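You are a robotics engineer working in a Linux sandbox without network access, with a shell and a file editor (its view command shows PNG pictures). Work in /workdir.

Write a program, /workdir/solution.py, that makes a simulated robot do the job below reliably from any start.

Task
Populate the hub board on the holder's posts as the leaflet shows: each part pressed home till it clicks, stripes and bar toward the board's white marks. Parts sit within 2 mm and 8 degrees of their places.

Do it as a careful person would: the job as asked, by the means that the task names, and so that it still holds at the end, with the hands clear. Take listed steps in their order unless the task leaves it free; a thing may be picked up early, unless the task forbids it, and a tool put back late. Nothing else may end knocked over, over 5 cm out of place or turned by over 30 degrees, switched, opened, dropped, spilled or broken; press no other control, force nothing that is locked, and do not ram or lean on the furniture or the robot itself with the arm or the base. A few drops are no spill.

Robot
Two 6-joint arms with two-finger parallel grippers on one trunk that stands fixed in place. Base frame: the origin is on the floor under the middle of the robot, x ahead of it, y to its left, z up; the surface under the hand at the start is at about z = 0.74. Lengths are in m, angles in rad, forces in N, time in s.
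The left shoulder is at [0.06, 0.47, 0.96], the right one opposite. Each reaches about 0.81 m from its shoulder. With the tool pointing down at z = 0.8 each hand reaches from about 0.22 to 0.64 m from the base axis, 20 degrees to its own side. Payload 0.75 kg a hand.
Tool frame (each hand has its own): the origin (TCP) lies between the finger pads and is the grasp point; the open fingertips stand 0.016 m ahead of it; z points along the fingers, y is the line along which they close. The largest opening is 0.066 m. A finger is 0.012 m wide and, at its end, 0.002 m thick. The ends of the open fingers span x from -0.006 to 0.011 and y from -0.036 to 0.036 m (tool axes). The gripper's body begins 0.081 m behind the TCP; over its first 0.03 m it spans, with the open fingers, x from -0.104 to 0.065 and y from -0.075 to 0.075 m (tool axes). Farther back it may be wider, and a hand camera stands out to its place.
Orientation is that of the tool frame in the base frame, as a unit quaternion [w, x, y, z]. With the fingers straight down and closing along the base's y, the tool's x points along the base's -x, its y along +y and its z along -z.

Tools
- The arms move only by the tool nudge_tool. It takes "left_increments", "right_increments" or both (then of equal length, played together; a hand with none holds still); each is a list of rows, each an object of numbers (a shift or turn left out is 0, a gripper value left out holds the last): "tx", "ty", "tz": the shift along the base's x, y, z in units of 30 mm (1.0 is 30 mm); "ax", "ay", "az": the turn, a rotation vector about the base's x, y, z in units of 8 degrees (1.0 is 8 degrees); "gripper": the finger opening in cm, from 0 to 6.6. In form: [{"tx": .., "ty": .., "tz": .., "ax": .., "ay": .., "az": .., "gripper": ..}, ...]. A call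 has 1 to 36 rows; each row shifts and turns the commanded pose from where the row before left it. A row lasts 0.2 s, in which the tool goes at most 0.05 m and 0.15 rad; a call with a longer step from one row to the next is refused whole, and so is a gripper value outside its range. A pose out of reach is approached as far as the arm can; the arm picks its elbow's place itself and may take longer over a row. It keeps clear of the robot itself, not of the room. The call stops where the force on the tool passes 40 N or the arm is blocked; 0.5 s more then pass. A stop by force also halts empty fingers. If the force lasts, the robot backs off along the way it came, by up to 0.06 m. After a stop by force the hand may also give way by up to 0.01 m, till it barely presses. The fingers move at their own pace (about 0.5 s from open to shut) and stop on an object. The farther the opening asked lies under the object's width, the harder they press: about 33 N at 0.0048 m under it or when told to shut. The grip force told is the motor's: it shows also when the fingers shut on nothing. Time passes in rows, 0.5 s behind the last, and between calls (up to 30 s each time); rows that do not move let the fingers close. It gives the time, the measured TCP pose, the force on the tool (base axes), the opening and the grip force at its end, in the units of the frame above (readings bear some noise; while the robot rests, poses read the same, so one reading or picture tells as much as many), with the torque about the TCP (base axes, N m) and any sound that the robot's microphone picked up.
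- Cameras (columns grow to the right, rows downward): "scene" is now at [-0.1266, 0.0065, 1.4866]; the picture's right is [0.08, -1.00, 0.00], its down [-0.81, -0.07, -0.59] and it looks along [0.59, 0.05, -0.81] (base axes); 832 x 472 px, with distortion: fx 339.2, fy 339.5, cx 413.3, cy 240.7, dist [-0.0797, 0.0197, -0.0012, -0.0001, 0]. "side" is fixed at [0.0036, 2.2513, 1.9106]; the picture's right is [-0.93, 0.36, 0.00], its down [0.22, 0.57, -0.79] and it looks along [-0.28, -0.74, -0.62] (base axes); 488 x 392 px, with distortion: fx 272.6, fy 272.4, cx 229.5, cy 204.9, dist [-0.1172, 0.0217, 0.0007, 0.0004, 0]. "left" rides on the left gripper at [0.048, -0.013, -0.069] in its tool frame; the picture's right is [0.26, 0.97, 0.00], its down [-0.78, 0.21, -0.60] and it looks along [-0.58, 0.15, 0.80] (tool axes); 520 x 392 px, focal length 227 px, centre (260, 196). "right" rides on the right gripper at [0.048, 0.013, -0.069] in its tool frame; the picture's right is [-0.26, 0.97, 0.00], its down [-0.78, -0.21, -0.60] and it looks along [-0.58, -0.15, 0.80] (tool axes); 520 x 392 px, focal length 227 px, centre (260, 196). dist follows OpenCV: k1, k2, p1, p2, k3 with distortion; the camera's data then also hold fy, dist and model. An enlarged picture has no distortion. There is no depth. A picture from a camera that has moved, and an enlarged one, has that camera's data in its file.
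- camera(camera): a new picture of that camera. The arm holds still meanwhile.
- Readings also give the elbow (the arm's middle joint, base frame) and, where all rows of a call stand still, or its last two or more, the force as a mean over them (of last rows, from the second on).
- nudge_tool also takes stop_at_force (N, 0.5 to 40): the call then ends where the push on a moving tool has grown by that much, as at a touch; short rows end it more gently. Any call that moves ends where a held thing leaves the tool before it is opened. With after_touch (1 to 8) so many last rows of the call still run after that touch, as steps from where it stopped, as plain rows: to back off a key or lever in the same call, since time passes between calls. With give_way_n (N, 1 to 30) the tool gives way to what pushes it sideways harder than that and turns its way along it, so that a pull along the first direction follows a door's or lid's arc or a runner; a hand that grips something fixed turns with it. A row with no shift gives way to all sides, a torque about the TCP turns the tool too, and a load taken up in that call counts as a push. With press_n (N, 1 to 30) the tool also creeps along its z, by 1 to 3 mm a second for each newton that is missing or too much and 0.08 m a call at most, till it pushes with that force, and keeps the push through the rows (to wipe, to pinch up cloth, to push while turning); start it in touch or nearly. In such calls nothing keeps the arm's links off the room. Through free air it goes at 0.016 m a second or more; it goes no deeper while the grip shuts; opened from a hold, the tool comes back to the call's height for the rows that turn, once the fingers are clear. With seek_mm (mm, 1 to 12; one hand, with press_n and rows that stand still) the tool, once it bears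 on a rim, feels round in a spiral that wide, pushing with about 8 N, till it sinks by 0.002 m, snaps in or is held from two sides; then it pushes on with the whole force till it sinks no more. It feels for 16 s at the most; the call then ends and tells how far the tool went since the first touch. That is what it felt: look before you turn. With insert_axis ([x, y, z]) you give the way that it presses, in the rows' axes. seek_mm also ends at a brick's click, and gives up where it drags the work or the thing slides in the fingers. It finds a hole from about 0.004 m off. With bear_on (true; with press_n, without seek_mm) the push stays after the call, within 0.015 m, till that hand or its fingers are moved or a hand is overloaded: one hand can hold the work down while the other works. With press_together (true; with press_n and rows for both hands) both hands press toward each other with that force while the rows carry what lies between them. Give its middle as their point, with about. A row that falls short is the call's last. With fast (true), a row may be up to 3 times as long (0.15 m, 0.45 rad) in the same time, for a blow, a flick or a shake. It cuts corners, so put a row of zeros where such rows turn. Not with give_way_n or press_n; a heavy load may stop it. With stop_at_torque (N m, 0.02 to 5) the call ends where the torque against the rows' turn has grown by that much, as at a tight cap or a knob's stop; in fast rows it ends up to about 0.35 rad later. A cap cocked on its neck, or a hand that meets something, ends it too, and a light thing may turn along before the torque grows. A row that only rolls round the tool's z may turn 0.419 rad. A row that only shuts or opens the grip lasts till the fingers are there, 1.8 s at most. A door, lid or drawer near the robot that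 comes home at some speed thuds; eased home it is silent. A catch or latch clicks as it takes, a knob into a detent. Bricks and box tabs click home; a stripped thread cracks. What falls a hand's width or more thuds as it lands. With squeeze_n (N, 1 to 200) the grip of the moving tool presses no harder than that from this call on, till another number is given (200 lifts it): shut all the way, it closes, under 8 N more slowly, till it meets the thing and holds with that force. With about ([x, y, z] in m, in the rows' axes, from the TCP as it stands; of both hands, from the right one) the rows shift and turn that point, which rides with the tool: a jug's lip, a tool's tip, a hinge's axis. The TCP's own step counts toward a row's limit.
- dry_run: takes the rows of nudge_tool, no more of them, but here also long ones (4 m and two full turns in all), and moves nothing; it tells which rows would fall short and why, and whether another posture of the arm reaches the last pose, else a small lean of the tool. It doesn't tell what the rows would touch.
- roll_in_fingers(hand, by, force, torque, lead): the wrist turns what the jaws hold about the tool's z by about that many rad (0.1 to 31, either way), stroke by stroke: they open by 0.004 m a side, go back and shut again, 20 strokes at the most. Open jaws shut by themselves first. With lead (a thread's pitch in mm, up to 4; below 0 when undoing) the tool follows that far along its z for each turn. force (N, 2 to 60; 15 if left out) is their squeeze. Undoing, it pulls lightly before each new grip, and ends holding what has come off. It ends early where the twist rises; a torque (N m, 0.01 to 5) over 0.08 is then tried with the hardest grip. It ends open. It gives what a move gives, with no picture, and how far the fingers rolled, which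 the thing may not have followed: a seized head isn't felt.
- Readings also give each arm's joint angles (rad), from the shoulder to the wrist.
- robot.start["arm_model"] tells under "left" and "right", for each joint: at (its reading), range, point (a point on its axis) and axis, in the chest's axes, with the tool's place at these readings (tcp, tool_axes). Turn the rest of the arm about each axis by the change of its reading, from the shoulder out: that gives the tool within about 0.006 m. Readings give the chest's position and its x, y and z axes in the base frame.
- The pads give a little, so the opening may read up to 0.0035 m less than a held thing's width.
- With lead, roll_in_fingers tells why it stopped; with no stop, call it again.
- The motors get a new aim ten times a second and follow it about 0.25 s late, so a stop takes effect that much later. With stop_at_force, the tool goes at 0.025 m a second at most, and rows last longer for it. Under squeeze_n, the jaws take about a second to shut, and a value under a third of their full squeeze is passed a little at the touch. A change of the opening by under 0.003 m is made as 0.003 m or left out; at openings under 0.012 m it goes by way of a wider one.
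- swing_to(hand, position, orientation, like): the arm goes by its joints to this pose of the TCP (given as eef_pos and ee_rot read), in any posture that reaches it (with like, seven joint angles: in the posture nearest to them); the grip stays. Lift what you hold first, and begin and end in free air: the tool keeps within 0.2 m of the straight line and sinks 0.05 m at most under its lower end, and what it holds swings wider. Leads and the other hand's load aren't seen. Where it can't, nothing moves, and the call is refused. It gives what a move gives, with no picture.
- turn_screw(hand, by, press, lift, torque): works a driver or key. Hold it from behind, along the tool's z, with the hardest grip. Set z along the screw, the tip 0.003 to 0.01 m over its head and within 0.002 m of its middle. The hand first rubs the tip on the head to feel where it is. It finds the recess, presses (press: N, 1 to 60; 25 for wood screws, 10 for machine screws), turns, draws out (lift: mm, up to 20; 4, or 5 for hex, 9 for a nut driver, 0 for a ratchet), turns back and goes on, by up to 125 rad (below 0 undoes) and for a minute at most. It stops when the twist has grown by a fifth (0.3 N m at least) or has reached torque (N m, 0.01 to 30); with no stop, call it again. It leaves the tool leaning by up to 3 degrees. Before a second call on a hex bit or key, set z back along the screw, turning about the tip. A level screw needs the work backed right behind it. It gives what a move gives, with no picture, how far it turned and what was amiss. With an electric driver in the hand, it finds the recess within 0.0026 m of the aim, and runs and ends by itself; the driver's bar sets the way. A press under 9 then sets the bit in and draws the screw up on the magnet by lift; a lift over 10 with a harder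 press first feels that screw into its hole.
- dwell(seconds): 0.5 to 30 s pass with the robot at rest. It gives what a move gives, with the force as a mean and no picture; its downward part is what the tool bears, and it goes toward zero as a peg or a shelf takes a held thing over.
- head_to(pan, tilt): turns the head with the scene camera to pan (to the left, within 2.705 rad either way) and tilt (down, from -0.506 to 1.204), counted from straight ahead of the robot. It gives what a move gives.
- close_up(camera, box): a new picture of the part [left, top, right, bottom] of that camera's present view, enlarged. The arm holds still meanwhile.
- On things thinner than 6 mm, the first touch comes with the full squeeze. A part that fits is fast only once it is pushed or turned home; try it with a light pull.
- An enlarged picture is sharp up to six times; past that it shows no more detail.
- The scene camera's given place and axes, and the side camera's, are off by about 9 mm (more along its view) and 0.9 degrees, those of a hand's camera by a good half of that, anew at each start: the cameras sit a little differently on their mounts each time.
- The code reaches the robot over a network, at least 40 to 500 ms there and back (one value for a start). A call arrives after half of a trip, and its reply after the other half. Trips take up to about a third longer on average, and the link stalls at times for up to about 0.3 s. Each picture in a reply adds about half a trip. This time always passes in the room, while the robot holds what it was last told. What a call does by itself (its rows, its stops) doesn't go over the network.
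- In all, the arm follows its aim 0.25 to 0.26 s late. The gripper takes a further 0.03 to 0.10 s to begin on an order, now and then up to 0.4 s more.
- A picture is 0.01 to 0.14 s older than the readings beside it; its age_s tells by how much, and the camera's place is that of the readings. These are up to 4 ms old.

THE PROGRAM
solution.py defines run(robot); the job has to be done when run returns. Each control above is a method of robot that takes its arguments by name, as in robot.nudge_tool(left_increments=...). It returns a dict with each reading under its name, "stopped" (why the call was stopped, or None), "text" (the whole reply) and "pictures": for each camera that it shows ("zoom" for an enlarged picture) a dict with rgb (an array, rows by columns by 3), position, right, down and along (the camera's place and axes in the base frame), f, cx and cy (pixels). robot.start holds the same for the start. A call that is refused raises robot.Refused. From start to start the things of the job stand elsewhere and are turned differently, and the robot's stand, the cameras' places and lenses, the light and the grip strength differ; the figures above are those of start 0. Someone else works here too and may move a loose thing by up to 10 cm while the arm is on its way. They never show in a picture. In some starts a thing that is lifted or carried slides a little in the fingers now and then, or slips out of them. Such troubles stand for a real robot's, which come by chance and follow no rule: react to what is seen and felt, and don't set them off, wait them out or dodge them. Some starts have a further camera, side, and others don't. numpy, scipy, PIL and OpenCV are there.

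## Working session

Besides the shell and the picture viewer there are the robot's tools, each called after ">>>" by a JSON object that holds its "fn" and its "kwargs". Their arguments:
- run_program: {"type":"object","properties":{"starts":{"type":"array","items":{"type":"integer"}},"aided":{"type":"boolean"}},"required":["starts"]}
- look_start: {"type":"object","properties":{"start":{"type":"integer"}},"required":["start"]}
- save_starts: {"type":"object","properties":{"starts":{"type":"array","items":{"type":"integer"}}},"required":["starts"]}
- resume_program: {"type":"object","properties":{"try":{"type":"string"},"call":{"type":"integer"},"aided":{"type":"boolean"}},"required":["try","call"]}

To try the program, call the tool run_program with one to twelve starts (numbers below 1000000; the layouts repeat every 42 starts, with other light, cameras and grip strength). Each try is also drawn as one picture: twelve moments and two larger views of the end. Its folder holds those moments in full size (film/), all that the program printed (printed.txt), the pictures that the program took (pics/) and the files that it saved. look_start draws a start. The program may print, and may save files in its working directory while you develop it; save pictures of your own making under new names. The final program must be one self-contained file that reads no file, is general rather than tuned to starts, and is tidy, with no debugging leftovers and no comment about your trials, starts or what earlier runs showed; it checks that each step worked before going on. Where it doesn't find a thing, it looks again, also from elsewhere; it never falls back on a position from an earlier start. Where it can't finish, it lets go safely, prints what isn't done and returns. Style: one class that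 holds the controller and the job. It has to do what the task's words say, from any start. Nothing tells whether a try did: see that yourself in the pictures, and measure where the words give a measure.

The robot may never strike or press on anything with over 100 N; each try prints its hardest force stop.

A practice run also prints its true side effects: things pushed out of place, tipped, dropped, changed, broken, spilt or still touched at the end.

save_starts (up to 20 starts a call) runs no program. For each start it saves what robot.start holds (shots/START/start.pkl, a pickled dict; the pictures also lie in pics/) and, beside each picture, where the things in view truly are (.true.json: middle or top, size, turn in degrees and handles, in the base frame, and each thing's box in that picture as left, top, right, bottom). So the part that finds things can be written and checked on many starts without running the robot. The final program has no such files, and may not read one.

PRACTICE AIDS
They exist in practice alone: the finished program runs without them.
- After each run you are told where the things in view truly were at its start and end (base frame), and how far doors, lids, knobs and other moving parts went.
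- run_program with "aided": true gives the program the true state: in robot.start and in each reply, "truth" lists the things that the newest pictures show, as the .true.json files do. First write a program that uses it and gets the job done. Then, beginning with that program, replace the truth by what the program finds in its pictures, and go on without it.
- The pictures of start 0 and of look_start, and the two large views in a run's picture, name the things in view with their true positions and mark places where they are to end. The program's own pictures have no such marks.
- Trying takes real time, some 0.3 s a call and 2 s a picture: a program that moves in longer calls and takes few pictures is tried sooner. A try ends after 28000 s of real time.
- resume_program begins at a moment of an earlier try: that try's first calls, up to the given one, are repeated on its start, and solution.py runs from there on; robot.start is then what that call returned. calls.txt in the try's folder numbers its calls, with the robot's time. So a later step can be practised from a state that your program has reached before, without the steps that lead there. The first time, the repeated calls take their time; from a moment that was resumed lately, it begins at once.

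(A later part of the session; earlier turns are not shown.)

```bash
cd /workdir && cat src/e_job.py
```

```text
# ---------------------------------------------------------------- the job

PARK = {hand: backward(hand, frame(-EZ, -EX, [280, 370 * SIDE[hand], 960])) for hand in HANDS}
WAIT = {hand: backward(hand, frame(-EZ, -EX, [400, 300 * SIDE[hand], 850])) for hand in HANDS}
ROW_KEYS, ROW_UNITS = ('tx', 'ty', 'tz', 'ax', 'ay', 'az'), np.repeat([30, np.radians(8)], 3)
LEAST_STEP = np.array([2, 5, 3, 3, 3, 3]) * 1e-3
PLATE_TOPS = {'left foam': FOAM_TOP, 'right foam': FOAM_TOP, 'board on risers': BOARD_ON_RISERS}
PLATE_SIZES = {'mat': MAT_SIZE, 'left foam': FOAM_SIZE, 'right foam': FOAM_SIZE, 'holder': HOLDER_SIZE, 'board': BOARD_SIZE}
KIT_PLACES = {name: shift([*FOAM_PLACE.get(name, BOARD_START), top - MAT_TOP]) for name, top in PLATE_TOPS.items()}
SURVEY_SIZE, SURVEY_ROWS, LEAFLET_FOOT = (860, 480), (-200, 215), 190
HANDOVER_COST, RELAY_COST = 3., 10.
STANDOFF, TAP_DEPTH = 60., 4.5
GENTLE, FIRM = 10., 200.


def doubt(turns, shifts, axes=np.eye(4)):
    """A covariance from the spreads of the turns about, and the shifts along, some axes."""
    R = np.kron(np.eye(2), axes[:3, :3])
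    return R * np.r_[turns * np.ones(3), shifts * np.ones(3)] ** 2 @ R.T


class HubAssembler:
    """Controls both arms and does the job. A step that goes wrong raises RuntimeError and is tried anew."""

    def __init__(self, robot):
        self.robot, self.random = robot, np.random.default_rng(1)
        self.arms = {hand: Record(calibration=np.zeros(18), fingers=np.eye(4), part=None, squeeze=FIRM) for hand in HANDS}
        self.plates, self.loose, self.clutter, self.blanks, self.losses, self.filled = {}, [], [], [], [], ()
        self.margin, self.snaps, self.setbacks = 30, 0, 0
        self.read(robot.start)
        for hand in HANDS:
            self.forget_command(hand)
        self.map_room()

    # ------------------------------------------------------------ readings and kinematics

    def read(self, reply):
        self.reply = reply
        self.snaps += 'snap' in str(reply.get('heard'))
        for hand, arm in self.arms.items():
            rotation = Rotation.from_quat(np.roll(reply[f'{hand}_ee_rot'], -1)).as_matrix()
            T = pose(rotation, 1000 * np.array(reply[f'{hand}_eef_pos']))
            arm.q = sharpen(hand, np.delete(reply[f'{hand}_joint angles'], 2), 3e-4, T, 6e-4)
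            arm.gap, arm.force = 1000 * reply[f'{hand}_finger_gap'], np.array(reply[f'{hand}_force'])
            arm.pinching = reply[f'{hand}_grip_force'] > 1

    def tool(self, hand, q=None):
        """The true pose of the tool."""
        arm = self.arms[hand]
        offsets, stand, _ = corrections(hand, arm.calibration)
        return stand @ forward(hand, (arm.q if q is None else q) + offsets) @ arm.fingers

    def solve(self, hand, T):
        """The joint readings at which the tool truly has this pose."""
        arm = self.arms[hand]
        offsets, stand, _ = corrections(hand, arm.calibration)
        return backward(hand, inverse(stand) @ T @ inverse(arm.fingers)) - offsets

    def mount(self, hand):
        arm = self.arms[hand]
        return inverse(arm.fingers) @ corrections(hand, arm.calibration)[2]

    def apart(self, hand, q, other_q=None, first=0):
        """The distance from the other arm at these joint angles."""
        other_q = self.arms[OTHER[hand]].q if other_q is None else other_q
        return gap_between(*(arm_balls(h, joints + self.arms[h].calibration[:6], first)
                             for h, joints in ((hand, q), (OTHER[hand], other_q))))

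    # ------------------------------------------------------------ motion

    def forget_command(self, hand):
        arm = self.arms[hand]
        arm.aim, arm.command, arm.bias = arm.q, commanded(hand, arm.q)[:3, 3], ORIGIN

    def send(self, hand, aims=(), gap=None, rest=0):
        """Command an arm through these joint angles, then let some rows pass."""
        arm = self.arms[hand]
        aims = np.vstack([arm.aim, *aims])
        T = shift(arm.bias) @ commanded(hand, aims)
        T[0, :3, 3] = arm.command
        rows = []
        for step in np.c_[np.diff(T[:, :3, 3], axis=0), twist(T[1:] @ inverse(T[:-1]))]:
            count = 1 + int(max(norm(step[:3]) / 49, norm(step[3:]) / .147))
            rows += [dict(zip(ROW_KEYS, (step / count / ROW_UNITS).tolist())) for _ in range(count)]
        rows += [{} for _ in range(rest)]
        if gap is not None:
            rows[0]['gripper'] = float(np.clip(gap, 0, 66)) / 10
        for first in range(0, len(rows), 36):
            self.read(self.robot.nudge_tool(**{f'{hand}_increments': rows[first:first + 36]}, squeeze_n=arm.squeeze))
            if self.reply['stopped'] or 'out of reach' in self.reply['text']:
                self.forget_command(hand)
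                raise RuntimeError(f"the {hand} arm fell short: {self.reply['stopped'] or 'out of reach'}")
        arm.aim, arm.command = aims[-1], T[-1, :3, 3]

    def follow(self, hand, legs, pace=36., gap=None, learning=1.):
        """Move along paths of joint angles, aiming beyond each joint by what its friction holds it back.

        A move that ends in free air teaches the arm's bias.
        """
        arm = self.arms[hand]
        q, slack, aims = arm.q, np.clip(arm.aim - arm.q, -SLACK, SLACK), []
        for step in np.vstack([eased(hand, np.array(leg), pace) for leg in legs]):
            q, slack = step, np.clip(slack + 12 * (step - q), -SLACK, SLACK)
            aims.append(q + slack)
        self.send(hand, aims, gap)
        if learning:
            miss = forward(hand, q)[:3, 3] - forward(hand, arm.q)[:3, 3]
            gain = learning * np.interp(norm(miss), (1.2, 3.5, 8, 20), (.4, .8, .8, .3))
            arm.aim, arm.bias = arm.q + slack, arm.bias + gain * miss

    def straight(self, hand, start, end):
        """Joint angles along the straight way of the fingertips between two poses."""
        t = np.linspace(0, 1, 9)[:, None]
        a, b = apply(start, TIP), apply(end, TIP)
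        return self.solve(hand, shift(t * (b - a)) @ about(turn(t * twist(end @ inverse(start))), a) @ start)

    def withdraw(self, hand, way):
        """Leave a tight place along a straight way, slowly at first."""
        T = self.tool(hand)
        poses = [T, shift(5 * unit(way)) @ T, shift(way) @ T]
        self.follow(hand, [self.straight(hand, a, b) for a, b in zip(poses, poses[1:])], 9.)

    def come_in(self, hand, T, way, learning=1.):
        """Back off and come in to a pose along a way, so that friction acts on each joint as it did before."""
        q, back = self.solve(hand, shift([ORIGIN, -way]) @ T)
        back = q - np.where(q < back, -1, 1) * np.maximum(np.abs(q - back), LEAST_STEP)
        self.follow(hand, [[self.arms[hand].q, back], [back, q]], 6., learning=learning)

    def settle(self, hand, T, way, tolerance, tries=5):
        """Come in to a pose until the fingertips are there within the tolerance; true if they get there.

        A bump teaches nothing about the arm's bias, and the second one ends the attempt.
        """
        arm, bumps = self.arms[hand], 0
        for attempt in range(tries):
            bias = arm.bias
            self.come_in(hand, T, way, 1. if attempt < 2 else .55)
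            miss = apply(T, TIP) - apply(self.tool(hand), TIP)
            if norm(miss * [1, 1, 1.4]) < tolerance * (1 + .12 * attempt):
                return True
            if miss @ unit(way) > 2.5 and arm.force @ unit(way) < -10:
                arm.bias, bumps = bias, bumps + 1
                if bumps == 2:
                    break
        return False

    def grip(self, hand, gap):
        """Move the fingers, with the arm's pull against its own friction taken off."""
        self.send(hand, [self.arms[hand].q], gap, rest=3 if self.arms[hand].squeeze == FIRM else 6)

    def lowest(self, hand, q):
        return apply(self.tool(hand, q), OUTLINE)[..., 2].min(-1) - self.margin

    def route(self, hand, start, goal):
        """Legs that lead up, across and down to the goal, clear of the room and of the other arm; or None."""
        up, down = (self.straight(hand, T, shift(max(SAFE_HEIGHT - self.lowest(hand, q), 0) * EZ) @ T)
                    for q, T in ((start, self.tool(hand, start)), (goal, self.tool(hand, goal))))
        up[0], down[0] = start, goal
        t = np.linspace(0, 1, 41)
        for hump in (0, 60, 140):
            swing = np.linspace(up[-1], down[-1], len(t))
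            for _ in range(5):
                lack = np.maximum(SAFE_HEIGHT + hump * np.sin(np.pi * t) - self.lowest(hand, swing),
                                  np.minimum(130 * np.sin(np.pi * t), 30) - over_platform(hand, swing))
                swing[1:-1, 1] -= np.maximum(lack[1:-1], 0) / 550
            legs = [up, swing, down[::-1]]
            if (self.apart(hand, np.vstack(legs)).min() >= min(8 + self.margin, self.apart(hand, start) - 2)
                    and headroom(self.reliefs[12], self.tool(hand, swing[3:-3]), BODY_SKIN).min() > 0):
                return [leg for leg in legs if np.abs(leg[-1] - leg[0]).max() > 1e-3] or [swing]
        return None

    def in_free_air(self, hand, tools):
        """Joint angles for these poses of the tool, and their strain, which is infinite close to the table."""
        q = self.solve(hand, tools)
        cost = strain(hand, q)
        live = cost < np.inf
        cost[live] += np.where(headroom(self.reliefs[12], tools[live], np.vstack([BODY_SKIN, OUTLINE])) > 8, 0, np.inf)
        return q, cost

    def way_out(self, hand):
        """A short straight leg that takes a hand well away from the other arm."""
        T = self.tool(hand)
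        ends = shift(70 * direction(*grid(np.arange(12) * np.pi / 6, (0., .5, 1., 1.4)))) @ T
        legs = np.array([self.straight(hand, T, end) for end in ends])
        room = self.apart(hand, legs)
        return legs[np.argmin(np.minimum(self.in_free_air(hand, ends)[1], 99) - room[:, -1] / 10 - room.min(1))]

    def berth(self, hand):
        """Where a hand stands aside: an empty one out of the head's sight, a loaded one low over the table."""
        return (PARK if self.arms[hand].part is None else WAIT)[hand]

    def way_to(self, hand, goal):
        """A route to the goal, if need be away from the other arm first, or by way of the berth; or None."""
        start, berth, out = self.arms[hand].q, self.berth(hand), self.way_out(hand)
        for legs, stops in (([], [start, goal]), ([out], [out[-1], goal]), ([], [start, berth, goal]),
                            ([out], [out[-1], berth, goal])):
            routes = [self.route(hand, a, b) for a, b in zip(stops, stops[1:])]
            if all(routes):
                return sum(routes, legs)
        return None

    def travel(self, hand, goal, gap=None):
        """Go to these joint angles; the other arm, if empty, is parked when it is in the way."""
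        legs = self.route(hand, self.arms[hand].q, goal)
        if legs is None:
            if self.arms[OTHER[hand]].part is None:
                self.park(OTHER[hand])
            legs = self.way_to(hand, goal)
        if legs is None:
            raise RuntimeError(f'no way for the {hand} arm')
        self.follow(hand, legs, gap=gap)

    def park(self, hand):
        berth = self.berth(hand)
        if np.abs(self.arms[hand].q - berth).max() > .1:
            out = self.way_out(hand)
            self.follow(hand, self.way_to(hand, berth) or [out, [out[-1], berth]])

    def park_both(self):
        for hand in sorted(HANDS, key=lambda hand: -SIDE[hand] * self.tool(hand)[1, 3]):
            self.park(hand)

    # ------------------------------------------------------------ the room

    def standing(self, without=None):
        """The kinds and poses of the parts that lie about or sit on the board."""
        return ([(part.kind, part.pose) for part in self.loose if part is not without]
                + [(seat[0], self.plates['board'] @ seat_pose(seat)) for seat in self.filled])

    def map_room(self, without=None):
        """Draw the ground, and reliefs with margins of some mm, from all that is known to be on the table."""
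        ground = np.full(RELIEF_SIZE, TABLE, np.float32)
        for name, size in PLATE_SIZES.items():
            if name in self.plates:
                raise_relief(ground, footprint(self.plates[name], size), self.plates[name][2, 3])
        relief, things = ground.copy(), [(points, TABLE + 70) for points in self.clutter]
        if 'mat' in self.plates:
            mat = self.plates['mat']
            foot = max([LEAFLET_FOOT] + [apply(inverse(mat) @ part.pose, hull_points(part.kind))[:, 1].max() + 14
                                         for part in self.loose])
            things += [(footprint(mat @ shift([0, foot + 100 + step, 0]), (520, 200)), 790 + 2.5 * step)
                       for step in range(0, 130, 20)]
            things += [(footprint(mat @ shift([*place, 0]), RISER_SIZE), BOARD_ON_RISERS - 1) for place in RISER_PLACES]
        if 'board' in self.plates:
            board = self.plates['board']
            things += [(footprint(self.plates['holder'] @ shift(post), (5, 5)), BOARD_ON_POSTS + 4) for post in POSTS]
            things += [(footprint(board @ shift([x, y, 0]), (2 * a, 2 * b)), board[2, 3] + top)
                       for x, y, _, top, a, b in board_model().solids if without != 'headers']
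        for kind, T in self.standing(without):
            points = apply(T, hull_points(kind))
            things.append((points, points[:, 2].max() + 1.5))
        for points, height in things:
            raise_relief(relief, points, height)
        self.ground, self.reliefs = ground, {margin: widened(relief, margin) for margin in (0, 1, 2, 3, 12)}

    def rate(self, hand, holds, T, clearance=TIP_CLEARANCE):
        """The holds that a hand can have of a thing at the poses T, with their costs and the fingers' travel."""
        tools = T @ inverse(holds.hold)
        holds = with_cost(holds, strain(hand, self.solve(hand, tools)) + 1.5 * (1 + tools[:, 2, 2]), tool=tools)
        cost, travel = np.full(len(holds.cost), np.inf), np.zeros(len(holds.cost))
        for width in np.unique(holds.width):
            live = np.flatnonzero(holds.width == width)
            for opening, margin, price in FINGER_ROOM:
                room = headroom(self.reliefs[margin], holds.tool[live], finger_skin(width - 1, opening + 1)) - clearance
                live, room = live[room > 0], room[room > 0]
                cost[live], travel[live] = price + np.maximum(1 - room / 1.3, 0), opening
        holds = with_cost(holds, cost, travel=travel)
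        room = headroom(self.reliefs[12], holds.tool, BODY_SKIN)
        return with_cost(holds, np.where(room > 2, 2.5 * np.maximum(1 - room / 20, 0) ** 2, np.inf))

    def cheapest(self, cost, count=1, variety=0.):
        """Indices of the lowest costs; chance has a say for variety, and more so after setbacks."""
        order = np.argsort(cost + self.random.random(len(cost)) * (variety + .7 * min(self.setbacks, 5)))[:count]
        return order[cost[order] < np.inf]

    # ------------------------------------------------------------ pictures

    def picture(self, camera, point=None, span=None):
        """A picture, enlarged so that it spans some mm round a point if one is given."""
        if point is None:
            data = self.robot.camera(camera=camera)['pictures'][camera]
        else:
            lens = self.head if camera == 'scene' else self.lens(camera)
            extent = span * lens.K[0, 0] / max(apply(inverse(lens.camera), point)[2], 1) / lens.size[1]
            half = lens.size / 2 * np.clip(extent, 1 / 6, 1)
            centre = np.clip(project(lens, point), half, lens.size - half)
            data = self.robot.close_up(camera=camera, box=np.r_[centre - half, centre + half].tolist())['pictures']['zoom']
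        picture = Record(
            rgb=data['rgb'], size=np.array(data['rgb'].shape[1::-1]), screens=[],
            K=np.array([[data['f'], 0, data['cx'] - .5], [0, data['f'], data['cy'] - .5], [0, 0, 1]]),
            camera=frame(data['along'], data['right'], 1000 * np.array(data['position'])))
        if camera in HANDS:
            arm = self.arms[camera]
            arm.q = picture.q = sharpen(camera, arm.q, 2e-3, picture.camera @ inverse(CAMERA[camera]), 1e-4)
            picture.camera, picture.screens = self.lens(camera).camera, self.screens(HANDS)
        return picture

    def lens(self, hand):
        return Record(camera=self.tool(hand) @ self.mount(hand), size=PICTURE,
                      K=np.array([[FOCAL, 0, PICTURE[0] / 2], [0, FOCAL, PICTURE[1] / 2], [0, 0, 1]]))

    def screens(self, hands):
        return [solid for hand in hands for solid in placed(self.tool(hand), finger_solids(self.arms[hand].gap))]

    def vantages(self, hand, point, distances, elevations):
        """Joint angles and camera places, the present ones if they do, from which a hand sees a point."""
        azimuth, elevation, distance, roll = grid(np.arange(24) * np.pi / 12, elevations, distances, np.arange(8) * np.pi / 4)
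        way = direction(azimuth, elevation)
        eyes = point + distance[:, None] * way
        tools = frame(-way, direction(azimuth + np.pi / 2), eyes) @ spin(EZ, roll) @ spin(EX, -.4) @ inverse(self.mount(hand))
        q = self.solve(hand, tools)
        keep = np.flatnonzero(strain(hand, q) < 2)
        keep = keep[(headroom(self.reliefs[12], tools[keep], OUTLINE) > 8) & (self.lowest(hand, q[keep]) > SAFE_HEIGHT - 25)]
        q, eyes, lens = q[keep], eyes[keep], self.lens(hand)
        way = lens.camera[:3, 3] - point
        if ((np.abs(project(lens, point) - (260, 90)) < (150, 45)).all() and way @ lens.camera[:3, 2] < 0
                and .7 * min(distances) < norm(way) < 1.15 * max(distances) and unit(way)[2] > np.sin(min(elevations))):
            q, eyes = np.vstack([q, self.arms[hand].q]), np.vstack([eyes, point + way])
        return q, eyes

    def effort(self, hand, q):
        travel = np.abs((q - self.arms[hand].q) * [2, 2, 2, 1, 1, 1]).max(1)
        return .5 * travel + .4 * (travel > 0) + strain(hand, q)

    def blocked(self, eyes, points):
        """Whether things on the table hide each of the points from each eye."""
        rays = unit(eyes[:, None] - points)[:, :, None] * np.arange(12, 70, 2.)[:, None] + points[:, None]
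        return (rays[..., 2] < height_at(self.reliefs[0], rays) - 1.5).any(-1)

    def look(self, point, span, earlier=(), distances=(140, 200), elevations=(.75, 1., 1.3), marks=None):
        """A picture of a point by the handiest empty hand, from another side than the earlier pictures.

        The marks are places that should not be hidden.
        """
        choices, marks = [], point + 2 * np.eye(3) if marks is None else marks
        for hand in HANDS:
            if self.arms[hand].part is None:
                q, eyes = self.vantages(hand, point, distances, elevations)
                hidden, crowded = self.blocked(eyes, marks), self.apart(hand, q) < 15
                cost = self.effort(hand, q) + norm(eyes - point) / 150 + 2 * crowded
                if self.arms[OTHER[hand]].part is not None:
                    screens = self.screens([OTHER[hand]]) + placed(self.tool(OTHER[hand]), BODY_SOLIDS)
                    hidden |= np.transpose([behind_screens(screens, mark, eyes, -.5) for mark in marks])
                    cost[crowded] = np.inf
                for picture in earlier:
                    cost += 12 * np.maximum(unit(eyes - point) @ unit(picture.camera[:3, 3] - point) - .68, 0)
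                cost += 6 * hidden.mean(1)
                choices += [(cost[i], hand, q[i]) for i in self.cheapest(cost, 12)]
        for _, hand, q in sorted(choices, key=lambda choice: choice[0]):
            arm, other = self.arms[hand], self.arms[OTHER[hand]]
            if np.any(q != arm.q) or arm.gap < 60:
                if other.part is not None and self.way_to(hand, q) is None:
                    continue
                self.travel(hand, q, 66)
            ray = np.linspace(self.lens(hand).camera[:3, 3], point, 12), np.linspace(0, 12, 12)
            if other.part is None and gap_between(arm_balls(OTHER[hand], other.q), ray) < 0:
                self.park(OTHER[hand])
            return self.picture(hand, point, span)
        raise RuntimeError('a place cannot be looked at')

    def overview(self):
        """An enlarged picture of the table from the head, with both hands out of the way."""
        self.park_both()
        self.read(self.robot.head_to(pan=0., tilt=.85))
        self.head = self.picture('scene')
        mat = self.plates.get('mat', shift([450, 0, MAT_TOP]) @ spin(EZ, -np.pi / 2))
        picture = self.picture('scene', mat[:3, 3], 490 if 'mat' in self.plates else 560)
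        corners = find_corners(picture, 'mat', MAT_SIZE, mat)
        if corners is not None and 'mat' in self.plates:
            picture.camera = camera_by_corners(picture, corners, footprint(mat, MAT_SIZE))
        elif corners is not None:
            self.plates['mat'] = plate_pose(corners)
        return picture

    # ------------------------------------------------------------ calibration

    def calibrate(self):
        """Find the kit, and the errors of both arms and their cameras."""
        self.plates, self.margin, sights = {}, 30, []
        self.overview()
        if 'mat' not in self.plates:
            raise RuntimeError('the mat is not in sight')
        self.plates.update({name: self.plates['mat'] @ place for name, place in KIT_PLACES.items()})
        self.map_room()
        for hand in HANDS:
            self.sight_plates(hand, sights)
            self.park(hand)
            self.fit_fingers(hand)
        seen = {sight.name for sight in sights}
        mat = np.mean([self.plates[name] @ inverse(KIT_PLACES[name]) for name in seen & FOAM_PLACE.keys() or seen], 0)
        self.plates['mat'] = frame(EZ, mat[:3, 0], np.r_[mat[:2, 3], MAT_TOP])
        self.plates.update({name: self.plates['mat'] @ KIT_PLACES[name] for name in KIT_PLACES.keys() - seen})
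        self.plates['holder'] = self.plates['mat'] @ shift([*HOLDER_PLACE, HOLDER_TOP - MAT_TOP])
        self.plates['board'], self.margin = self.plates['board on risers'], 0
        self.map_room()
        return True

    def sight_information(self, hand, q, point):
        """What a sight of a plate at this point tells about the calibration, for each of these postures."""
        steps = np.vstack([np.zeros(18), np.diag(CALIBRATION_SPREAD) / 100])
        seen = inverse(camera_pose(hand, q[:, None], self.arms[hand].calibration + steps)) @ shift(point)
        J = 100 * np.concatenate([(seen[:, 1:, :3, 3] - seen[:, :1, :3, 3]) / .3,
                                  twist(inverse(seen[:, :1]) @ seen[:, 1:]) / .003], -1)
        return J @ J.transpose(0, 2, 1)

    def sight_plates(self, hand, sights, count=12):
        """Look at the plates' holes from the postures that tell most about the arm's errors."""
        known, misses = np.eye(18), dict.fromkeys(PLATE_TOPS, 0)
        while sum(sight.hand == hand for sight in sights) < count:
            if sum(misses.values()) > count:
                raise RuntimeError(f'the {hand} camera does not make out the holes')
            choices = []
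            for name in PLATE_TOPS:
                point = self.plates[name][:3, 3]
                q = self.vantages(hand, point, (170, 230), (.7, 1., 1.35))[0][:-1:3]
                if len(q):
                    information = self.sight_information(hand, q, point)
                    gain = np.linalg.slogdet(known + information)[1] - .8 * self.effort(hand, q) - 3 * misses[name]
                    choices.append((gain.max(), name, q[gain.argmax()], information[gain.argmax()]))
            _, name, q, information = max(choices, key=lambda choice: choice[0])
            self.travel(hand, q, 66)
            picture = self.picture(hand, self.plates[name][:3, 3], 150)
            found = find_holes(picture, HOLES[name], self.plates[name])
            if found:
                sights.append(Record(hand=hand, name=name, q=picture.q, seen=inverse(found.camera) @ shift(found.centre),
                                     centre=found.centre))
                known = known + information
                self.fit_calibration(sights)
            else:
                known, misses[name] = known + information / 50, misses[name] + 1

    def fit_calibration(self, sights):
        """Fit both arms' errors and the plates' places to all sights."""
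        names = list(PLATE_TOPS)
        rough = self.plates['mat'] @ np.array(list(KIT_PLACES.values()))
        spread = np.r_[CALIBRATION_SPREAD, CALIBRATION_SPREAD, np.tile([25, 25, .2, .05], len(names))]

        def plates(x):
            x = x[36:].reshape(-1, 4)
            return rough @ shift(x[:, :3]) @ spin(EZ, x[:, 3])

        def misfit(scaled):
            x, errors = scaled * spread, [scaled / 3]
            for i, hand in enumerate(HANDS):
                own = [sight for sight in sights if sight.hand == hand]
                if own:
                    seen = camera_pose(hand, np.array([s.q for s in own]), x[18 * i:18 * i + 18]) @ [s.seen for s in own]
                    D = inverse(plates(x)[[names.index(s.name) for s in own]] @ shift([s.centre for s in own])) @ seen
                    errors += [D[:, :3, 3].ravel() / .9, twist(D).ravel() / .009]
            return np.concatenate(errors)

        start = least_squares(misfit, np.zeros(len(spread)), max_nfev=3).x
        x = least_squares(misfit, start, loss='soft_l1', max_nfev=8).x * spread
        self.plates.update(zip(names, plates(x)))
        for i, hand in enumerate(HANDS):
            self.arms[hand].calibration = x[18 * i:18 * i + 18]

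    def fit_fingers(self, hand):
        """Find where exactly a hand's camera sees its own fingertips."""
        arm = self.arms[hand]
        for gap in (24, 12):
            self.grip(hand, gap)
            picture = self.picture(hand, apply(self.tool(hand), TIP), 34)
            picture.screens, T = self.screens([hand]), self.tool(hand)
            view, model = view_of(picture, apply(T, TIP), 22, .02), finger_model(arm.gap)
            fit = refine(model, T[None], [view], doubt=doubt(.003, [.6, .6, .03], view.camera))[0]
            if fit.share > .3:
                arm.fingers = arm.fingers @ inverse(T) @ fit.pose
```

```bash
cd /workdir && cat src/g_parts.py
```

```text
    def views_of_hold(self, hand, watched=None):
        """Views of a held part from the hand's own camera and from the other's, the latter lined up on the fingers."""
        arm = self.arms[hand]
        point = middle_of(arm.part.kind, self.tool(hand) @ arm.part.hold)
        pictures = [self.picture(hand, point, 46)]
        if watched:
            watched.screens = self.screens(HANDS)
            offset, found = register(view_of(watched, point, 25), finger_model(arm.gap), self.tool(hand), 3)
            watched.camera = shift(-offset * (found > 4)) @ watched.camera
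            pictures.append(watched)
        return [view_of(picture, point, 25, aim) for picture, aim in zip(pictures, (.1, .5))]

    def fit_hold(self, hand, views, from_below=False):
        """Find how a part sits in a hand; true if the views show that clearly.

        How the coil is turned about its axis shows only from below; other views leave that as it is.
        """
        arm, tool = self.arms[hand], self.tool(hand)
        kind, hold = arm.part.kind, arm.part.hold
        model, spread, blind = part_model(kind), doubt([.06, .2, .06], [1.5, .4, 1.5], tool), kind == 'coil' and not from_below
        rolls = [0.] if blind or not PARTS[kind].round else np.arange(0, np.pi, .2) if from_below else np.arange(-.6, .7, .3)
        pivots, rolls = grid(np.arange(-.72, .73, .08), rolls)
        near = about(spin(EY, pivots), TIP - 3 * EZ) @ hold @ spin(EZ, rolls)
        spread[:3, :3] += .2 ** 2 * rolls.any() * np.outer(*[(tool @ hold)[:3, 2]] * 2)
        for guesses, reach in ((near, 4), (hold_guesses(kind, arm.gap), 9)):
            T = np.concatenate([[tool @ hold], search(model, tool @ guesses, views, reach, keep=8)])
            fits = refine(model, np.concatenate([T, *lookalikes(kind, T[:2, None])]), views, doubt=spread)
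            fit = max(fits, key=lambda fit: fit.score - norm(middle_of(kind, fit.pose) - middle_of(kind, tool @ hold))
                      - 4 * norm(twist(inverse(tool @ hold) @ fit.pose) * [1, 1, 1 - .7 * from_below]))
            if fit.share > .42:
                arm.part.hold = inverse(tool) @ fit.pose @ spin(EZ, -blind * twist(inverse(tool @ hold) @ fit.pose)[2])
                return True
        return False

    def check_hold(self, hand):
        """Measure a hand's hold, with the other hand's help if need be; true if that succeeds."""
        part = self.arms[hand].part
        made_out = self.fit_hold(hand, self.views_of_hold(hand))
        for _ in range(2):
            if not made_out:
                made_out = self.fit_hold(hand, self.views_of_hold(hand, self.watch(hand)))
                self.setbacks += not made_out
        return self.check_pins(hand) if made_out and part.kind == 'coil' else made_out

    def check_pins(self, hand):
        """Measure a hold with the part's pins turned toward the other hand's camera; true if that succeeds."""
        other, part = OTHER[hand], self.arms[hand].part
        around, slant = grid(np.arange(12) * np.pi / 6, (.55, .7))
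        views = self.mount(other) @ spin(EX, .4) @ shift(150 * EZ) @ spin(EZ, around) @ spin(EX, slant)
        meeting = self.plan_meeting(hand, hold_set(views, 0., 0.), 0)
        if meeting is None:
            return False
        self.make_room(hand, meeting.q, 50)
        self.travel(hand, meeting.q)
        T = self.tool(hand) @ part.hold
        self.travel(other, self.solve(other, T @ inverse(meeting.offer.hold)), 66)
        return self.fit_hold(hand, self.views_of_hold(hand, self.picture(other, middle_of(part.kind, T), 46)), True)

    def make_room(self, hand, q, distance):
        """Park the other arm if it is within some distance of where this one is to go."""
        if self.apart(hand, q) < distance:
            self.park(OTHER[hand])

    def watch(self, hand, marks=()):
        """A picture, by the other hand, of the part that this one holds and of some further places."""
        arm = self.arms[hand]
        kind, T = arm.part.kind, self.tool(hand) @ arm.part.hold
        pins = np.array([(x, y, -3.) for x, y in PARTS[kind].pins])[[0, 1, -2, -1]]
        marks = np.vstack([apply(T, np.vstack([pins, np.outer((.2, .5, .8), PARTS[kind].size[2] * EZ)])), *marks])
        return self.look(middle_of(kind, T), 46, [self.lens(hand)], (135, 170, 210), (.3, .5, .75), marks)

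    # ------------------------------------------------------------ planning

    def open_seats(self):
        """The seats still to fill, in the leaflet's order and within a step from the robot's middle outward."""
        side = self.plates['mat'][1, 3]
        return [seat for step in STEPS for seat in sorted(step, key=lambda seat: abs(side - seat[1])) if seat not in self.filled]

    def seat_poses(self, seat):
        return [self.plates['board'] @ seat_pose(seat) @ spin(EZ, i * np.pi) for i in range(PARTS[seat[0]].turns)]

    def rate_at_seat(self, hand, holds, seat, clearance=1.6):
        """The holds by which a hand can press a part home, with the way round that it then sits."""
        holds = with_cost(holds, pressing_cost(holds) + 7 * wobbly(seat[0], holds.width), index=np.arange(len(holds.cost)))
        return joined([self.rate(hand, with_cost(holds, 0., way_round=np.full(len(holds.cost), i)), T, clearance)
                       for i, T in enumerate(self.seat_poses(seat))])

    def takers(self, seat):
        """For each hand, a varied choice of the holds by which it can press a part home."""
        rated = {hand: self.rate_at_seat(hand, upright_holds(seat[0]), seat) for hand in HANDS}
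        return {hand: subset(holds, self.cheapest(holds.cost, 700, 4.)) for hand, holds in rated.items()}

    def plan_pick(self, part, seat, takers, relay):
        """The cheapest way to bring a loose part to a seat: its cost, and the hand and the hold to begin with.

        Relay is the cost of laying the part down once more on the way.
        """
        self.map_room(part)
        plans = [Record(cost=np.inf)]
        for hand in HANDS:
            picks = self.rate(hand, picking_holds(part.kind, part.pose), part.pose)
            cost, direct = picks.cost + relay, self.rate_at_seat(hand, picks, seat)
            np.minimum.at(cost, direct.index, direct.cost)
            covered = apply(inverse(picks.hold), TIP - 4 * EZ)[:, 2] - 3 * picks.hold[:, 2, 2]
            sample = np.concatenate([self.cheapest(picks.cost + k * covered, 8, 2.5) for k in (1.2, .5, .2, 0)])
            for i in sample if len(takers[OTHER[hand]].cost) else ():
                if picks.cost[i] + HANDOVER_COST < cost.min():
                    onward = takers[OTHER[hand]].cost + crossing_cost(picks.hold[i], picks.width[i], takers[OTHER[hand]])
                    cost[i] = min(cost[i], picks.cost[i] + HANDOVER_COST + np.sort(onward)[:3].mean())
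            plans += [Record(cost=cost[i], hand=hand, part=part, pick=subset(picks, i), rough=False) for i in self.cheapest(cost)]
        if min(plan.cost for plan in plans) > relay + 6:
            plans.append(self.plan_lift(part, relay))
        self.map_room()
        return min(plans, key=lambda plan: plan.cost)

    def plan_lift(self, part, relay=0.):
        """The cheapest way to lift a loose part only to lay it down elsewhere."""
        self.map_room(part)
        plans = [Record(cost=np.inf)]
        for rough, hand in product((False, True), HANDS):
            if not rough or min(plan.cost for plan in plans) > relay + 8:
                picks = self.rough_picks(hand, part) if rough else self.rate(hand, picking_holds(part.kind, part.pose), part.pose)
                plans += [Record(cost=picks.cost[i] + relay, hand=hand, part=part, pick=subset(picks, i), rough=rough)
                          for i in self.cheapest(picks.cost)]
        self.map_room()
        return min(plans, key=lambda plan: plan.cost)

    def rough_picks(self, hand, part):
        """Grips from any side on a part that is hard to get at, found by varying the best ones again and again."""
        points, centre = hull_points(part.kind), apply(part.pose, PARTS[part.kind].size[2] / 2 * EZ)
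        tools = shift(centre) @ level_tools(np.arange(24) * np.pi / 12, np.arange(-1, 1.1, .2)) @ shift(-TIP)
        for spread in (1.4, 1.2, 1., 1., .7, .5, .3):
            steps = self.random.normal(0, spread, (1600, 6))
            tools = self.random.choice(tools, len(steps)) @ about(shift(2.5 * steps[:, :3]) @ turn(.1 * steps[:, 3:]), TIP)
            across = apply(inverse(tools) @ part.pose, points)[..., 1]
            tools, width = tools @ shift(np.outer((across.max(1) + across.min(1)) / 2, EY)), np.ceil(np.ptp(across, axis=1))
            holds, room = inverse(tools) @ part.pose, np.tile(headroom(self.reliefs[3], tools, FINE_BODY_SKIN) / 2, (2, 1))
            for w in np.unique(width):
                room[0, width == w] = headroom(self.reliefs[0], tools[width == w], finger_skin(w - 1, 7.))
            skew = 1 - np.abs(holds[:, 1, :3]).max(1)
            cost = (5 + strain(hand, self.solve(hand, tools)) + 15 * skew + 12 * tools[:, 2, 1] ** 2
                    + 30 / (bite(part.kind, holds)[0] + .1) + 3 * np.maximum(2 - room, 0).sum(0))
            best = np.argsort(cost)[:50]
            picks = Record(tool=tools[best], hold=holds[best], width=width[best], cost=cost[best], travel=np.full(50, 6.))
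            tools = picks.tool
        return with_cost(picks, np.where(room[:, best].min(0) > -2.5, 0, np.inf))

    def plan_meeting(self, giver, offers, standoff=STANDOFF):
        """Where the hands best meet, and by which of the holds on offer the other one comes to the part; or None."""
        taker, part = OTHER[giver], self.arms[giver].part
        x, y, z = grid(self.plates['mat'][0, 3] - np.array([110, 70]), (-45, 0, 45), (795, 820, 850, 880))
        T = pose(Rotation.random(9000, self.random).as_matrix(), np.c_[x, y, z][self.random.integers(len(x), size=9000)])

        def postures(hand, tools):
            (near, near_cost), (far, far_cost) = (self.in_free_air(hand, tools @ shift(-back * EZ)) for back in (0, standoff))
            cost = (near_cost + far_cost) / 2 + .15 * np.abs(near - self.arms[hand].q).max(1)
            return near, far, np.where(np.abs(near - far).max(1) < .6, cost, np.inf)
        q, _, cost = postures(giver, T @ inverse(part.hold))
        live, plans = cost < 3, []
        T, q, cost = T[live], q[live], cost[live] + (T[live, 2, 3] - 795) / 50
        for offer in (subset(offers, i) for i in self.cheapest(offers.cost, 14, 1.)):
            near, far, total = postures(taker, T @ inverse(offer.hold))
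            total += offer.cost + cost
            total[(self.apart(taker, near, q, 3) < 3) | (self.apart(taker, far, q) < 14)] = np.inf
            plans += [Record(cost=total[i], offer=offer, q=q[i]) for i in self.cheapest(total)]
        return min(plans, key=lambda plan: plan.cost, default=None)

    def free_places(self):
        """A few level, open places in front of the holder, the best first."""
        mat = self.plates['mat']
        u, v = grid(np.arange(-200, 201, 8), np.arange(-135, 1, 8))
        places = apply(mat, np.c_[u, v, 0 * u])
        places[:, 2] = height_at(self.ground, places)
        radii = np.array([9, 13, 18, 24, 30])
        around = places[:, None, None] + radii[:, None, None] * direction(np.arange(18) * np.pi / 9)
        rise = height_at(self.reliefs[3], around) - places[:, 2, None, None]
        room = np.cumprod((rise < .5).all(2), 1).sum(1) * (height_at(self.ground, around[:, :2]) > places[:, 2, None, None] - .5).all((1, 2))
        taken = (within(footprint(self.plates['holder'], HOLDER_SIZE)[:, :2], places[:, :2], 14)
                 | (height_at(self.reliefs[12], places) > np.minimum(places[:, 2], FOAM_TOP) + 1))
        cost = np.where((room > 1) & ~taken, -room, np.inf)
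        return [places[i] for y in (-70, 0, 70) for i in self.cheapest(cost + norm(places[:, :2] - (370, y)) / 50)]

    # ------------------------------------------------------------ handling the parts

    def pick_up(self, plan):
        """Take a loose part, after a last look at it from the hand that comes for it."""
        hand, part, pick, arm = plan.hand, plan.part, plan.pick, self.arms[plan.hand]
        up = unit(EZ - pick.tool[:3, 1] * pick.tool[2, 1])
        self.travel(hand, self.solve(hand, shift(35 * up) @ pick.tool), pick.width + 18)
        point = middle_of(part.kind, part.pose)
        fit = track(part_model(part.kind), part.pose, [view_of(self.picture(hand, point, 50), point, 25, .05)], 5,
                    doubt([.03, .03, .06], [2.5, 2.5, .15]))
        self.loose = [other for other in self.loose if other is not part]
        self.losses.append((part.kind, point))
        self.map_room()
        if fit.share < .45:
            raise RuntimeError(f'a {part.kind} is not where it was')
        T = shift(middle_of(part.kind, fit.pose) - point) @ about(spin(EZ, twist(fit.pose @ inverse(part.pose))[2]), point) @ pick.tool
        T[2, 3] = pick.tool[2, 3]
        self.close_on(hand, T, pick.width, pick.travel, -12 * up, plan.rough,
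                      GENTLE if plan.rough or wobbly(part.kind, pick.width) else FIRM)
        hold = inverse(self.tool(hand)) @ fit.pose
        hold[1, 3] -= apply(hold, PARTS[part.kind].size[2] / 2 * EZ)[1] * (not plan.rough)
        arm.part = Record(kind=part.kind, hold=hold, known=False if plan.rough else None, pins_seen=False)
        self.losses.pop()
        self.withdraw(hand, 38 * EZ)

    def plan_rest(self, hand, attitudes):
        """A few ways for a hand to let its part go at each of the open places, in any of these attitudes."""
        part, plans, drops = self.arms[hand].part, [], np.repeat((.5, 2.5, 6.), len(attitudes))
        lowest = apply(attitudes, hull_points(part.kind))[..., 2].min(1)
        for place in self.free_places():
            T = np.tile(shift(place - middle_of(part.kind, attitudes) * [1, 1, 0] - np.outer(lowest, EZ)) @ attitudes, (3, 1, 1))
            holds = with_cost(subset(one_hold(part.kind, part.hold), np.zeros(len(T), int)), drops, pose=T)
            holds = self.rate(hand, holds, shift(np.outer(drops, EZ)) @ T)
            plans += [subset(holds, i) for i in self.cheapest(holds.cost, 6, 4.)]
        return plans

    def put_down(self, hand):
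        """Lay the held part at an open place, turned so that it is easy to bring to its seat from there."""
        part = self.arms[hand].part
        if part.known is None:
            self.fit_hold(hand, self.views_of_hold(hand))
        seat = max((seat for seat in self.open_seats() + SEATS if seat[0] == part.kind), key=lambda seat: seat not in self.filled)
        attitudes, takers = resting_attitudes(part.kind), self.takers(seat)
        stable = np.abs(attitudes[:, 2, 2]) > .5 if part.kind == 'chip' else attitudes[:, 2, 2] < .5
        plans = self.plan_rest(hand, attitudes[stable])
        plans = plans or self.plan_rest(hand, pose(Rotation.random(2000, self.random).as_matrix()))
        if not plans:
            raise RuntimeError(f'there is no room to put a {part.kind} down')
        plan = min(plans, key=lambda plan: plan.cost + self.plan_pick(Record(kind=part.kind, pose=plan.pose), seat, takers,
                                                                      2 * RELAY_COST).cost)
        self.travel(hand, self.solve(hand, shift(30 * EZ) @ plan.tool))
        self.settle(hand, shift(7 * EZ) @ plan.tool, -8 * EZ, 1.5)
        self.come_in(hand, plan.tool, -8 * EZ)
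        self.losses.append((part.kind, middle_of(part.kind, plan.pose)))
        self.let_go(hand, plan.travel)
        self.withdraw(hand, 35 * EZ)
        found, _ = self.examine(self.losses[-1][1], [part.kind])
        if found:
            self.losses.pop()
            self.loose.append(found)
            self.map_room()

    def hand_over(self, giver, meeting):
        """Let the other hand take the held part by a hold that suits its seat."""
        taker, part, offer = OTHER[giver], self.arms[giver].part, meeting.offer
        self.make_room(giver, meeting.q, 50)
        self.travel(giver, meeting.q)
        self.grip(giver, 0)
        goal = self.tool(giver) @ part.hold @ inverse(offer.hold)
        self.travel(taker, self.solve(taker, goal @ shift(-STANDOFF * EZ)), offer.width + 16)
        self.follow(taker, [self.straight(taker, self.tool(taker), goal @ shift(-28 * EZ))], 12.)
        self.grip(taker, offer.width + 16)
        picture = self.picture(taker, middle_of(part.kind, self.tool(giver) @ part.hold), 46)
        seen_from = picture.camera
        part.known = self.fit_hold(giver, self.views_of_hold(giver, picture))
        T = self.tool(giver) @ part.hold
        takers = subset(meeting.takers, norm(twist(inverse(goal) @ T @ inverse(meeting.takers.hold))) < .45)
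        cost = takers.cost + crossing_cost(part.hold, self.arms[giver].gap + 1, takers)
        cost += 3 * norm(twist(inverse(goal) @ T @ inverse(takers.hold))) + strain(taker, self.solve(taker, T @ inverse(takers.hold)))
        if not part.known or cost.min(initial=np.inf) == np.inf:
            self.withdraw(taker, -40 * goal[:3, 2])
            raise RuntimeError(f'a {part.kind} cannot be handed over as it is held')
        offer, T = subset(takers, cost.argmin()), seen_from @ inverse(picture.camera) @ T
        goal = T @ inverse(offer.hold)
        self.close_on(taker, goal, offer.width, 7, 11 * goal[:3, 2])
        self.arms[taker].part = Record(kind=part.kind, hold=inverse(self.tool(taker)) @ T, known=None, pins_seen=part.pins_seen)
        self.arms[taker].part.hold[1, 3] = offer.hold[1, 3]
        self.let_go(giver, 6)
        self.draw_apart(giver)

    # ------------------------------------------------------------ seating a part

    def measure_at_seat(self, hand, seat):
        """Measure the board and the held part in the same two views; true if the part is made out."""
        arm, model, (width, depth, height) = self.arms[hand], board_model(self.filled), PARTS[seat[0]].size
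        holes = apply(self.seat_poses(seat)[0], np.array([(x, y, 1.) for x, y in PARTS[seat[0]].pins[:2]]))
        arm.squeeze = FIRM
        self.grip(hand, 0)
        if arm.gap < 1.5:
            raise RuntimeError(f'a {seat[0]} has slipped out')
        views = self.views_of_hold(hand, self.watch(hand, holes))
        body = placed(self.tool(hand) @ arm.part.hold, [box_solid(np.array([-width, width, -depth, depth, 0, 2 * height]) / 2)])
        beside = [Record(**{**vars(view), 'screens': view.screens + placed(inverse(view.camera), body)}) for view in views]
        fit = track(model, self.plates['board'], beside, 4, doubt([.002, .002, .02], [3, 3, 1.5]))
        if fit.share < .42:
            self.withdraw(hand, 30 * EZ)
            self.park(hand)
            self.sight_holder()
            self.plates['board'] = self.board_home()
            self.map_room()
            raise RuntimeError('the board is not where it was')
        self.plates['board'], self.plates['holder'] = fit.pose, fit.pose @ shift((HOLDER_TOP - BOARD_ON_POSTS) * EZ)
        self.map_room()
        for view, print_view in zip(views, beside):
            view.camera, view.doubt = shift(-register(print_view, model, fit.pose, 1.)[0]) @ view.camera, .08
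        return self.fit_hold(hand, views)

    def feel_in(self, hand, home, wander):
        """Tap the pins on the board, correcting each tap by the last, until they drop into their holes."""
        arm = self.arms[hand]
        length = pin_length(arm.part.kind)
        for gain in (.6, .5, .45, .4, .4, .35, .35, .35):
            aside = np.r_[self.random.normal(0, wander, 2), 0]
            self.come_in(hand, shift(aside + (length - TAP_DEPTH) * EZ) @ home @ inverse(arm.part.hold), -(TAP_DEPTH + 4) * EZ, 0)
            error = apply(self.tool(hand) @ arm.part.hold, -length * EZ) - home[:3, 3]
            if error[2] < -1.6:
                return
            arm.bias = arm.bias - np.r_[(error - aside)[:2] * gain, error[2] > .6]

    def press(self, hand, point, way):
        """Press straight down with a point of the tool, step by step, till there is a snap or it has sunk by way."""
        arm, snaps = self.arms[hand], self.snaps
        q, start = arm.q, apply(self.tool(hand), point)
        give = -jacobian(hand, q + arm.calibration[:6], point)[2] / STIFFNESS
        with suppress(RuntimeError):
            for force in range(8, 52, 3):
                self.send(hand, [q + force * give], rest=1)
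                moved = apply(self.tool(hand), point) - start
                if self.snaps > snaps or norm(arm.force) > 36 or moved[2] < -way or norm(moved[:2]) > 2.5:
                    break
        self.send(hand, [arm.q], rest=1)

    def work_in(self, hand, seat, option):
        """Bring the held part over its seat, feel it into its holes and press it till it is home.

        A part that stands in its holes but resists is gripped anew, so that it can straighten.
        """
        arm, snaps, length, presses = self.arms[hand], self.snaps, pin_length(seat[0]), 0
        self.travel(hand, self.solve(hand, shift(28 * EZ) @ option.tool))
        self.come_in(hand, shift((length + 5) * EZ) @ option.tool, -7 * EZ)
        for attempt in range(12):
            made_out = self.measure_at_seat(hand, seat)
            home = self.seat_poses(seat)[option.way_round]
            offset = inverse(home) @ self.tool(hand) @ arm.part.hold
            tips = apply(offset, -length * EZ)
            entered = tips[2] < -1.2 and norm(tips[:2]) < 1
            if self.snaps > snaps or made_out and entered and presses == 2 and offset[2, 3] < .4:
                return
            if not (made_out or entered):
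                raise RuntimeError(f'the held {seat[0]} is not made out')
            if presses and entered and tips[2] < -2:
                self.grip(hand, arm.gap + 4)
                self.grip(hand, 0)
            if entered and presses < 2 and abs(twist(offset)[2]) < (.25 if PARTS[seat[0]].round else .09):
                self.press(hand, arm.part.hold[:3, 3], offset[2, 3] + 1)
                presses += 1
            elif tips[2] < -1:
                self.withdraw(hand, (6 - tips[2]) * EZ)
                presses = 0
            elif option.way_round in self.rate_at_seat(hand, one_hold(seat[0], arm.part.hold), seat, -.3).way_round:
                hover = shift((length + 2.2) * EZ) @ home @ inverse(arm.part.hold)
                self.make_room(hand, self.solve(hand, hover), 8)
                self.settle(hand, hover, -8 * EZ, 1.1)
                self.feel_in(hand, home, .05 * attempt + .01)
                presses = 0
            else:
                raise RuntimeError(f'the hold of a {seat[0]} does not suit its seat')
            if self.snaps > snaps:
                return
        arm.part.known = False
        raise RuntimeError(f'a {seat[0]} does not go into its holes')

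    def insert(self, hand, seat, option):
        """Seat the held part and let it go."""
        snaps = self.snaps
        try:
            self.work_in(hand, seat, option)
        except RuntimeError:
            if self.snaps == snaps:
                raise
        self.filled += (seat,)
        self.map_room()
        self.let_go(hand, option.travel)
        self.withdraw(hand, 32 * EZ)

    def advance(self, seat):
        """Take the next step toward filling a seat; true once it is filled."""
        if seat in self.filled:
            return True
        kind, hand, relay = seat[0], self.carrier(), RELAY_COST + 3 * min(self.setbacks, 3)
        if hand is None:
            self.search_for(kind)
            takers = self.takers(seat)
            plans = [self.plan_pick(part, seat, takers, relay) for part in self.loose if part.kind == kind]
            plan = min(plans, key=lambda plan: plan.cost, default=Record(cost=np.inf))
            if plan.cost == np.inf:
                raise RuntimeError(f'no {kind} is within reach')
            return self.pick_up(plan)
        part = self.arms[hand].part
        if part.known is None:
            part.known = self.check_hold(hand)
        if part.known and part.kind == kind:
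            options = self.rate_at_seat(hand, one_hold(kind, part.hold), seat, .2)
            takers = self.rate_at_seat(OTHER[hand], upright_holds(kind), seat)
            offers = with_cost(takers, crossing_cost(part.hold, self.arms[hand].gap + 1, takers))
            if options.cost.min(initial=np.inf) < min(offers.cost.min(initial=np.inf) + HANDOVER_COST, relay) + 3:
                if kind in KEYED and not part.pins_seen:
                    part.known = part.pins_seen = self.check_pins(hand)
                    return False
                return self.insert(hand, seat, subset(options, options.cost.argmin()))
            meeting = self.plan_meeting(hand, offers)
            if meeting:
                meeting.takers = takers
                return self.hand_over(hand, meeting)
        self.setbacks += .5
        return self.put_down(hand)

    # ------------------------------------------------------------ the whole job

    def bring_near(self):
        """Take the next step toward moving the parts that the growing board would cut off; true when none is left."""
        if self.carrier():
            return self.put_down(self.carrier())
        board, filled, plans = self.plates['board'], self.filled, []
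        for part in self.loose if self.setbacks < 5 else ():
            if apply(inverse(self.plates['holder']), part.pose[:3, 3])[1] > -75:
                last = max(i for i, step in enumerate(STEPS) if any(seat[0] == part.kind for seat in step))
                self.plates['board'], self.filled = self.board_home(), tuple(sum(STEPS[:last + 1], []))
                later = self.plan_lift(part).cost
                self.plates['board'], self.filled = board, filled
                plan = self.plan_lift(part)
                plans += [plan] if later > max(9, plan.cost + 2) else []
        return self.pick_up(min(plans, key=lambda plan: plan.cost)) if plans else True

    def stand_clear(self):
        """Take the next step toward having both hands empty and parked; true once they are."""
        hand = self.carrier()
        if hand:
            return self.lower_board(hand) if self.arms[hand].part.kind == 'board' else self.put_down(hand)
        self.park_both()
        return True

    def recover(self):
        """After a setback, find out what the hands still hold, and bring them clear of each other and of the table."""
        for hand, arm in self.arms.items():
            if arm.part is not None:
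                self.grip(hand, 0)
                if arm.gap > 1.5:
                    arm.part.known = arm.part.known and None
                    continue
                if arm.part.kind == 'board':
                    self.plates['board'] = self.tool(hand) @ arm.part.hold
                    self.plates['board'][2, 3] = BOARD_ON_RISERS
                else:
                    self.losses.append((arm.part.kind, apply(self.tool(hand), TIP)))
            if arm.pinching or arm.part is not None:
                self.let_go(hand, 5)
        if norm(apply(self.tool('left'), TIP) - apply(self.tool('right'), TIP)) < STANDOFF - 15:
            self.draw_apart(OTHER[self.carrier() or 'left'])
        for hand, arm in self.arms.items():
            if self.lowest(hand, arm.q) < SAFE_HEIGHT - 25:
                self.make_room(hand, self.solve(hand, shift(30 * EZ) @ self.tool(hand)), 5)
                self.withdraw(hand, 30 * EZ)

    def persist(self, tries, step, *arguments):
        """Repeat a step until it tells that its aim is met, recovering from what goes wrong."""
        self.setbacks, trouble = 0, None
        for _ in range(tries):
            try:
                if trouble:
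                    self.recover()
                trouble = None
                if step(*arguments):
                    return
            except (RuntimeError, self.robot.Refused) as error:
                self.setbacks, trouble = self.setbacks + 1, error
        raise RuntimeError(trouble or 'a step took too many tries')

    def assemble(self):
        """Do the whole job, or as much of it as can be done."""
        try:
            self.persist(4, self.calibrate)
            self.persist(4, self.survey, set(PARTS), .17)
            self.persist(24, self.bring_near)
            self.persist(16, self.mount_board)
            self.persist(4, self.survey, set(PARTS), .12)
            self.persist(24, self.bring_near)
            for seat in self.open_seats():
                self.persist(36, self.advance, seat)
        except RuntimeError as trouble:
            print(f"Not done, as {trouble}: {', '.join(seat[0] for seat in SEATS if seat not in self.filled)}.")
        try:
            self.persist(8, self.stand_clear)
        except RuntimeError as trouble:
            print(f'The hands are not clear, as {trouble}.')


def run(robot):
    HubAssembler(robot).assemble()
```

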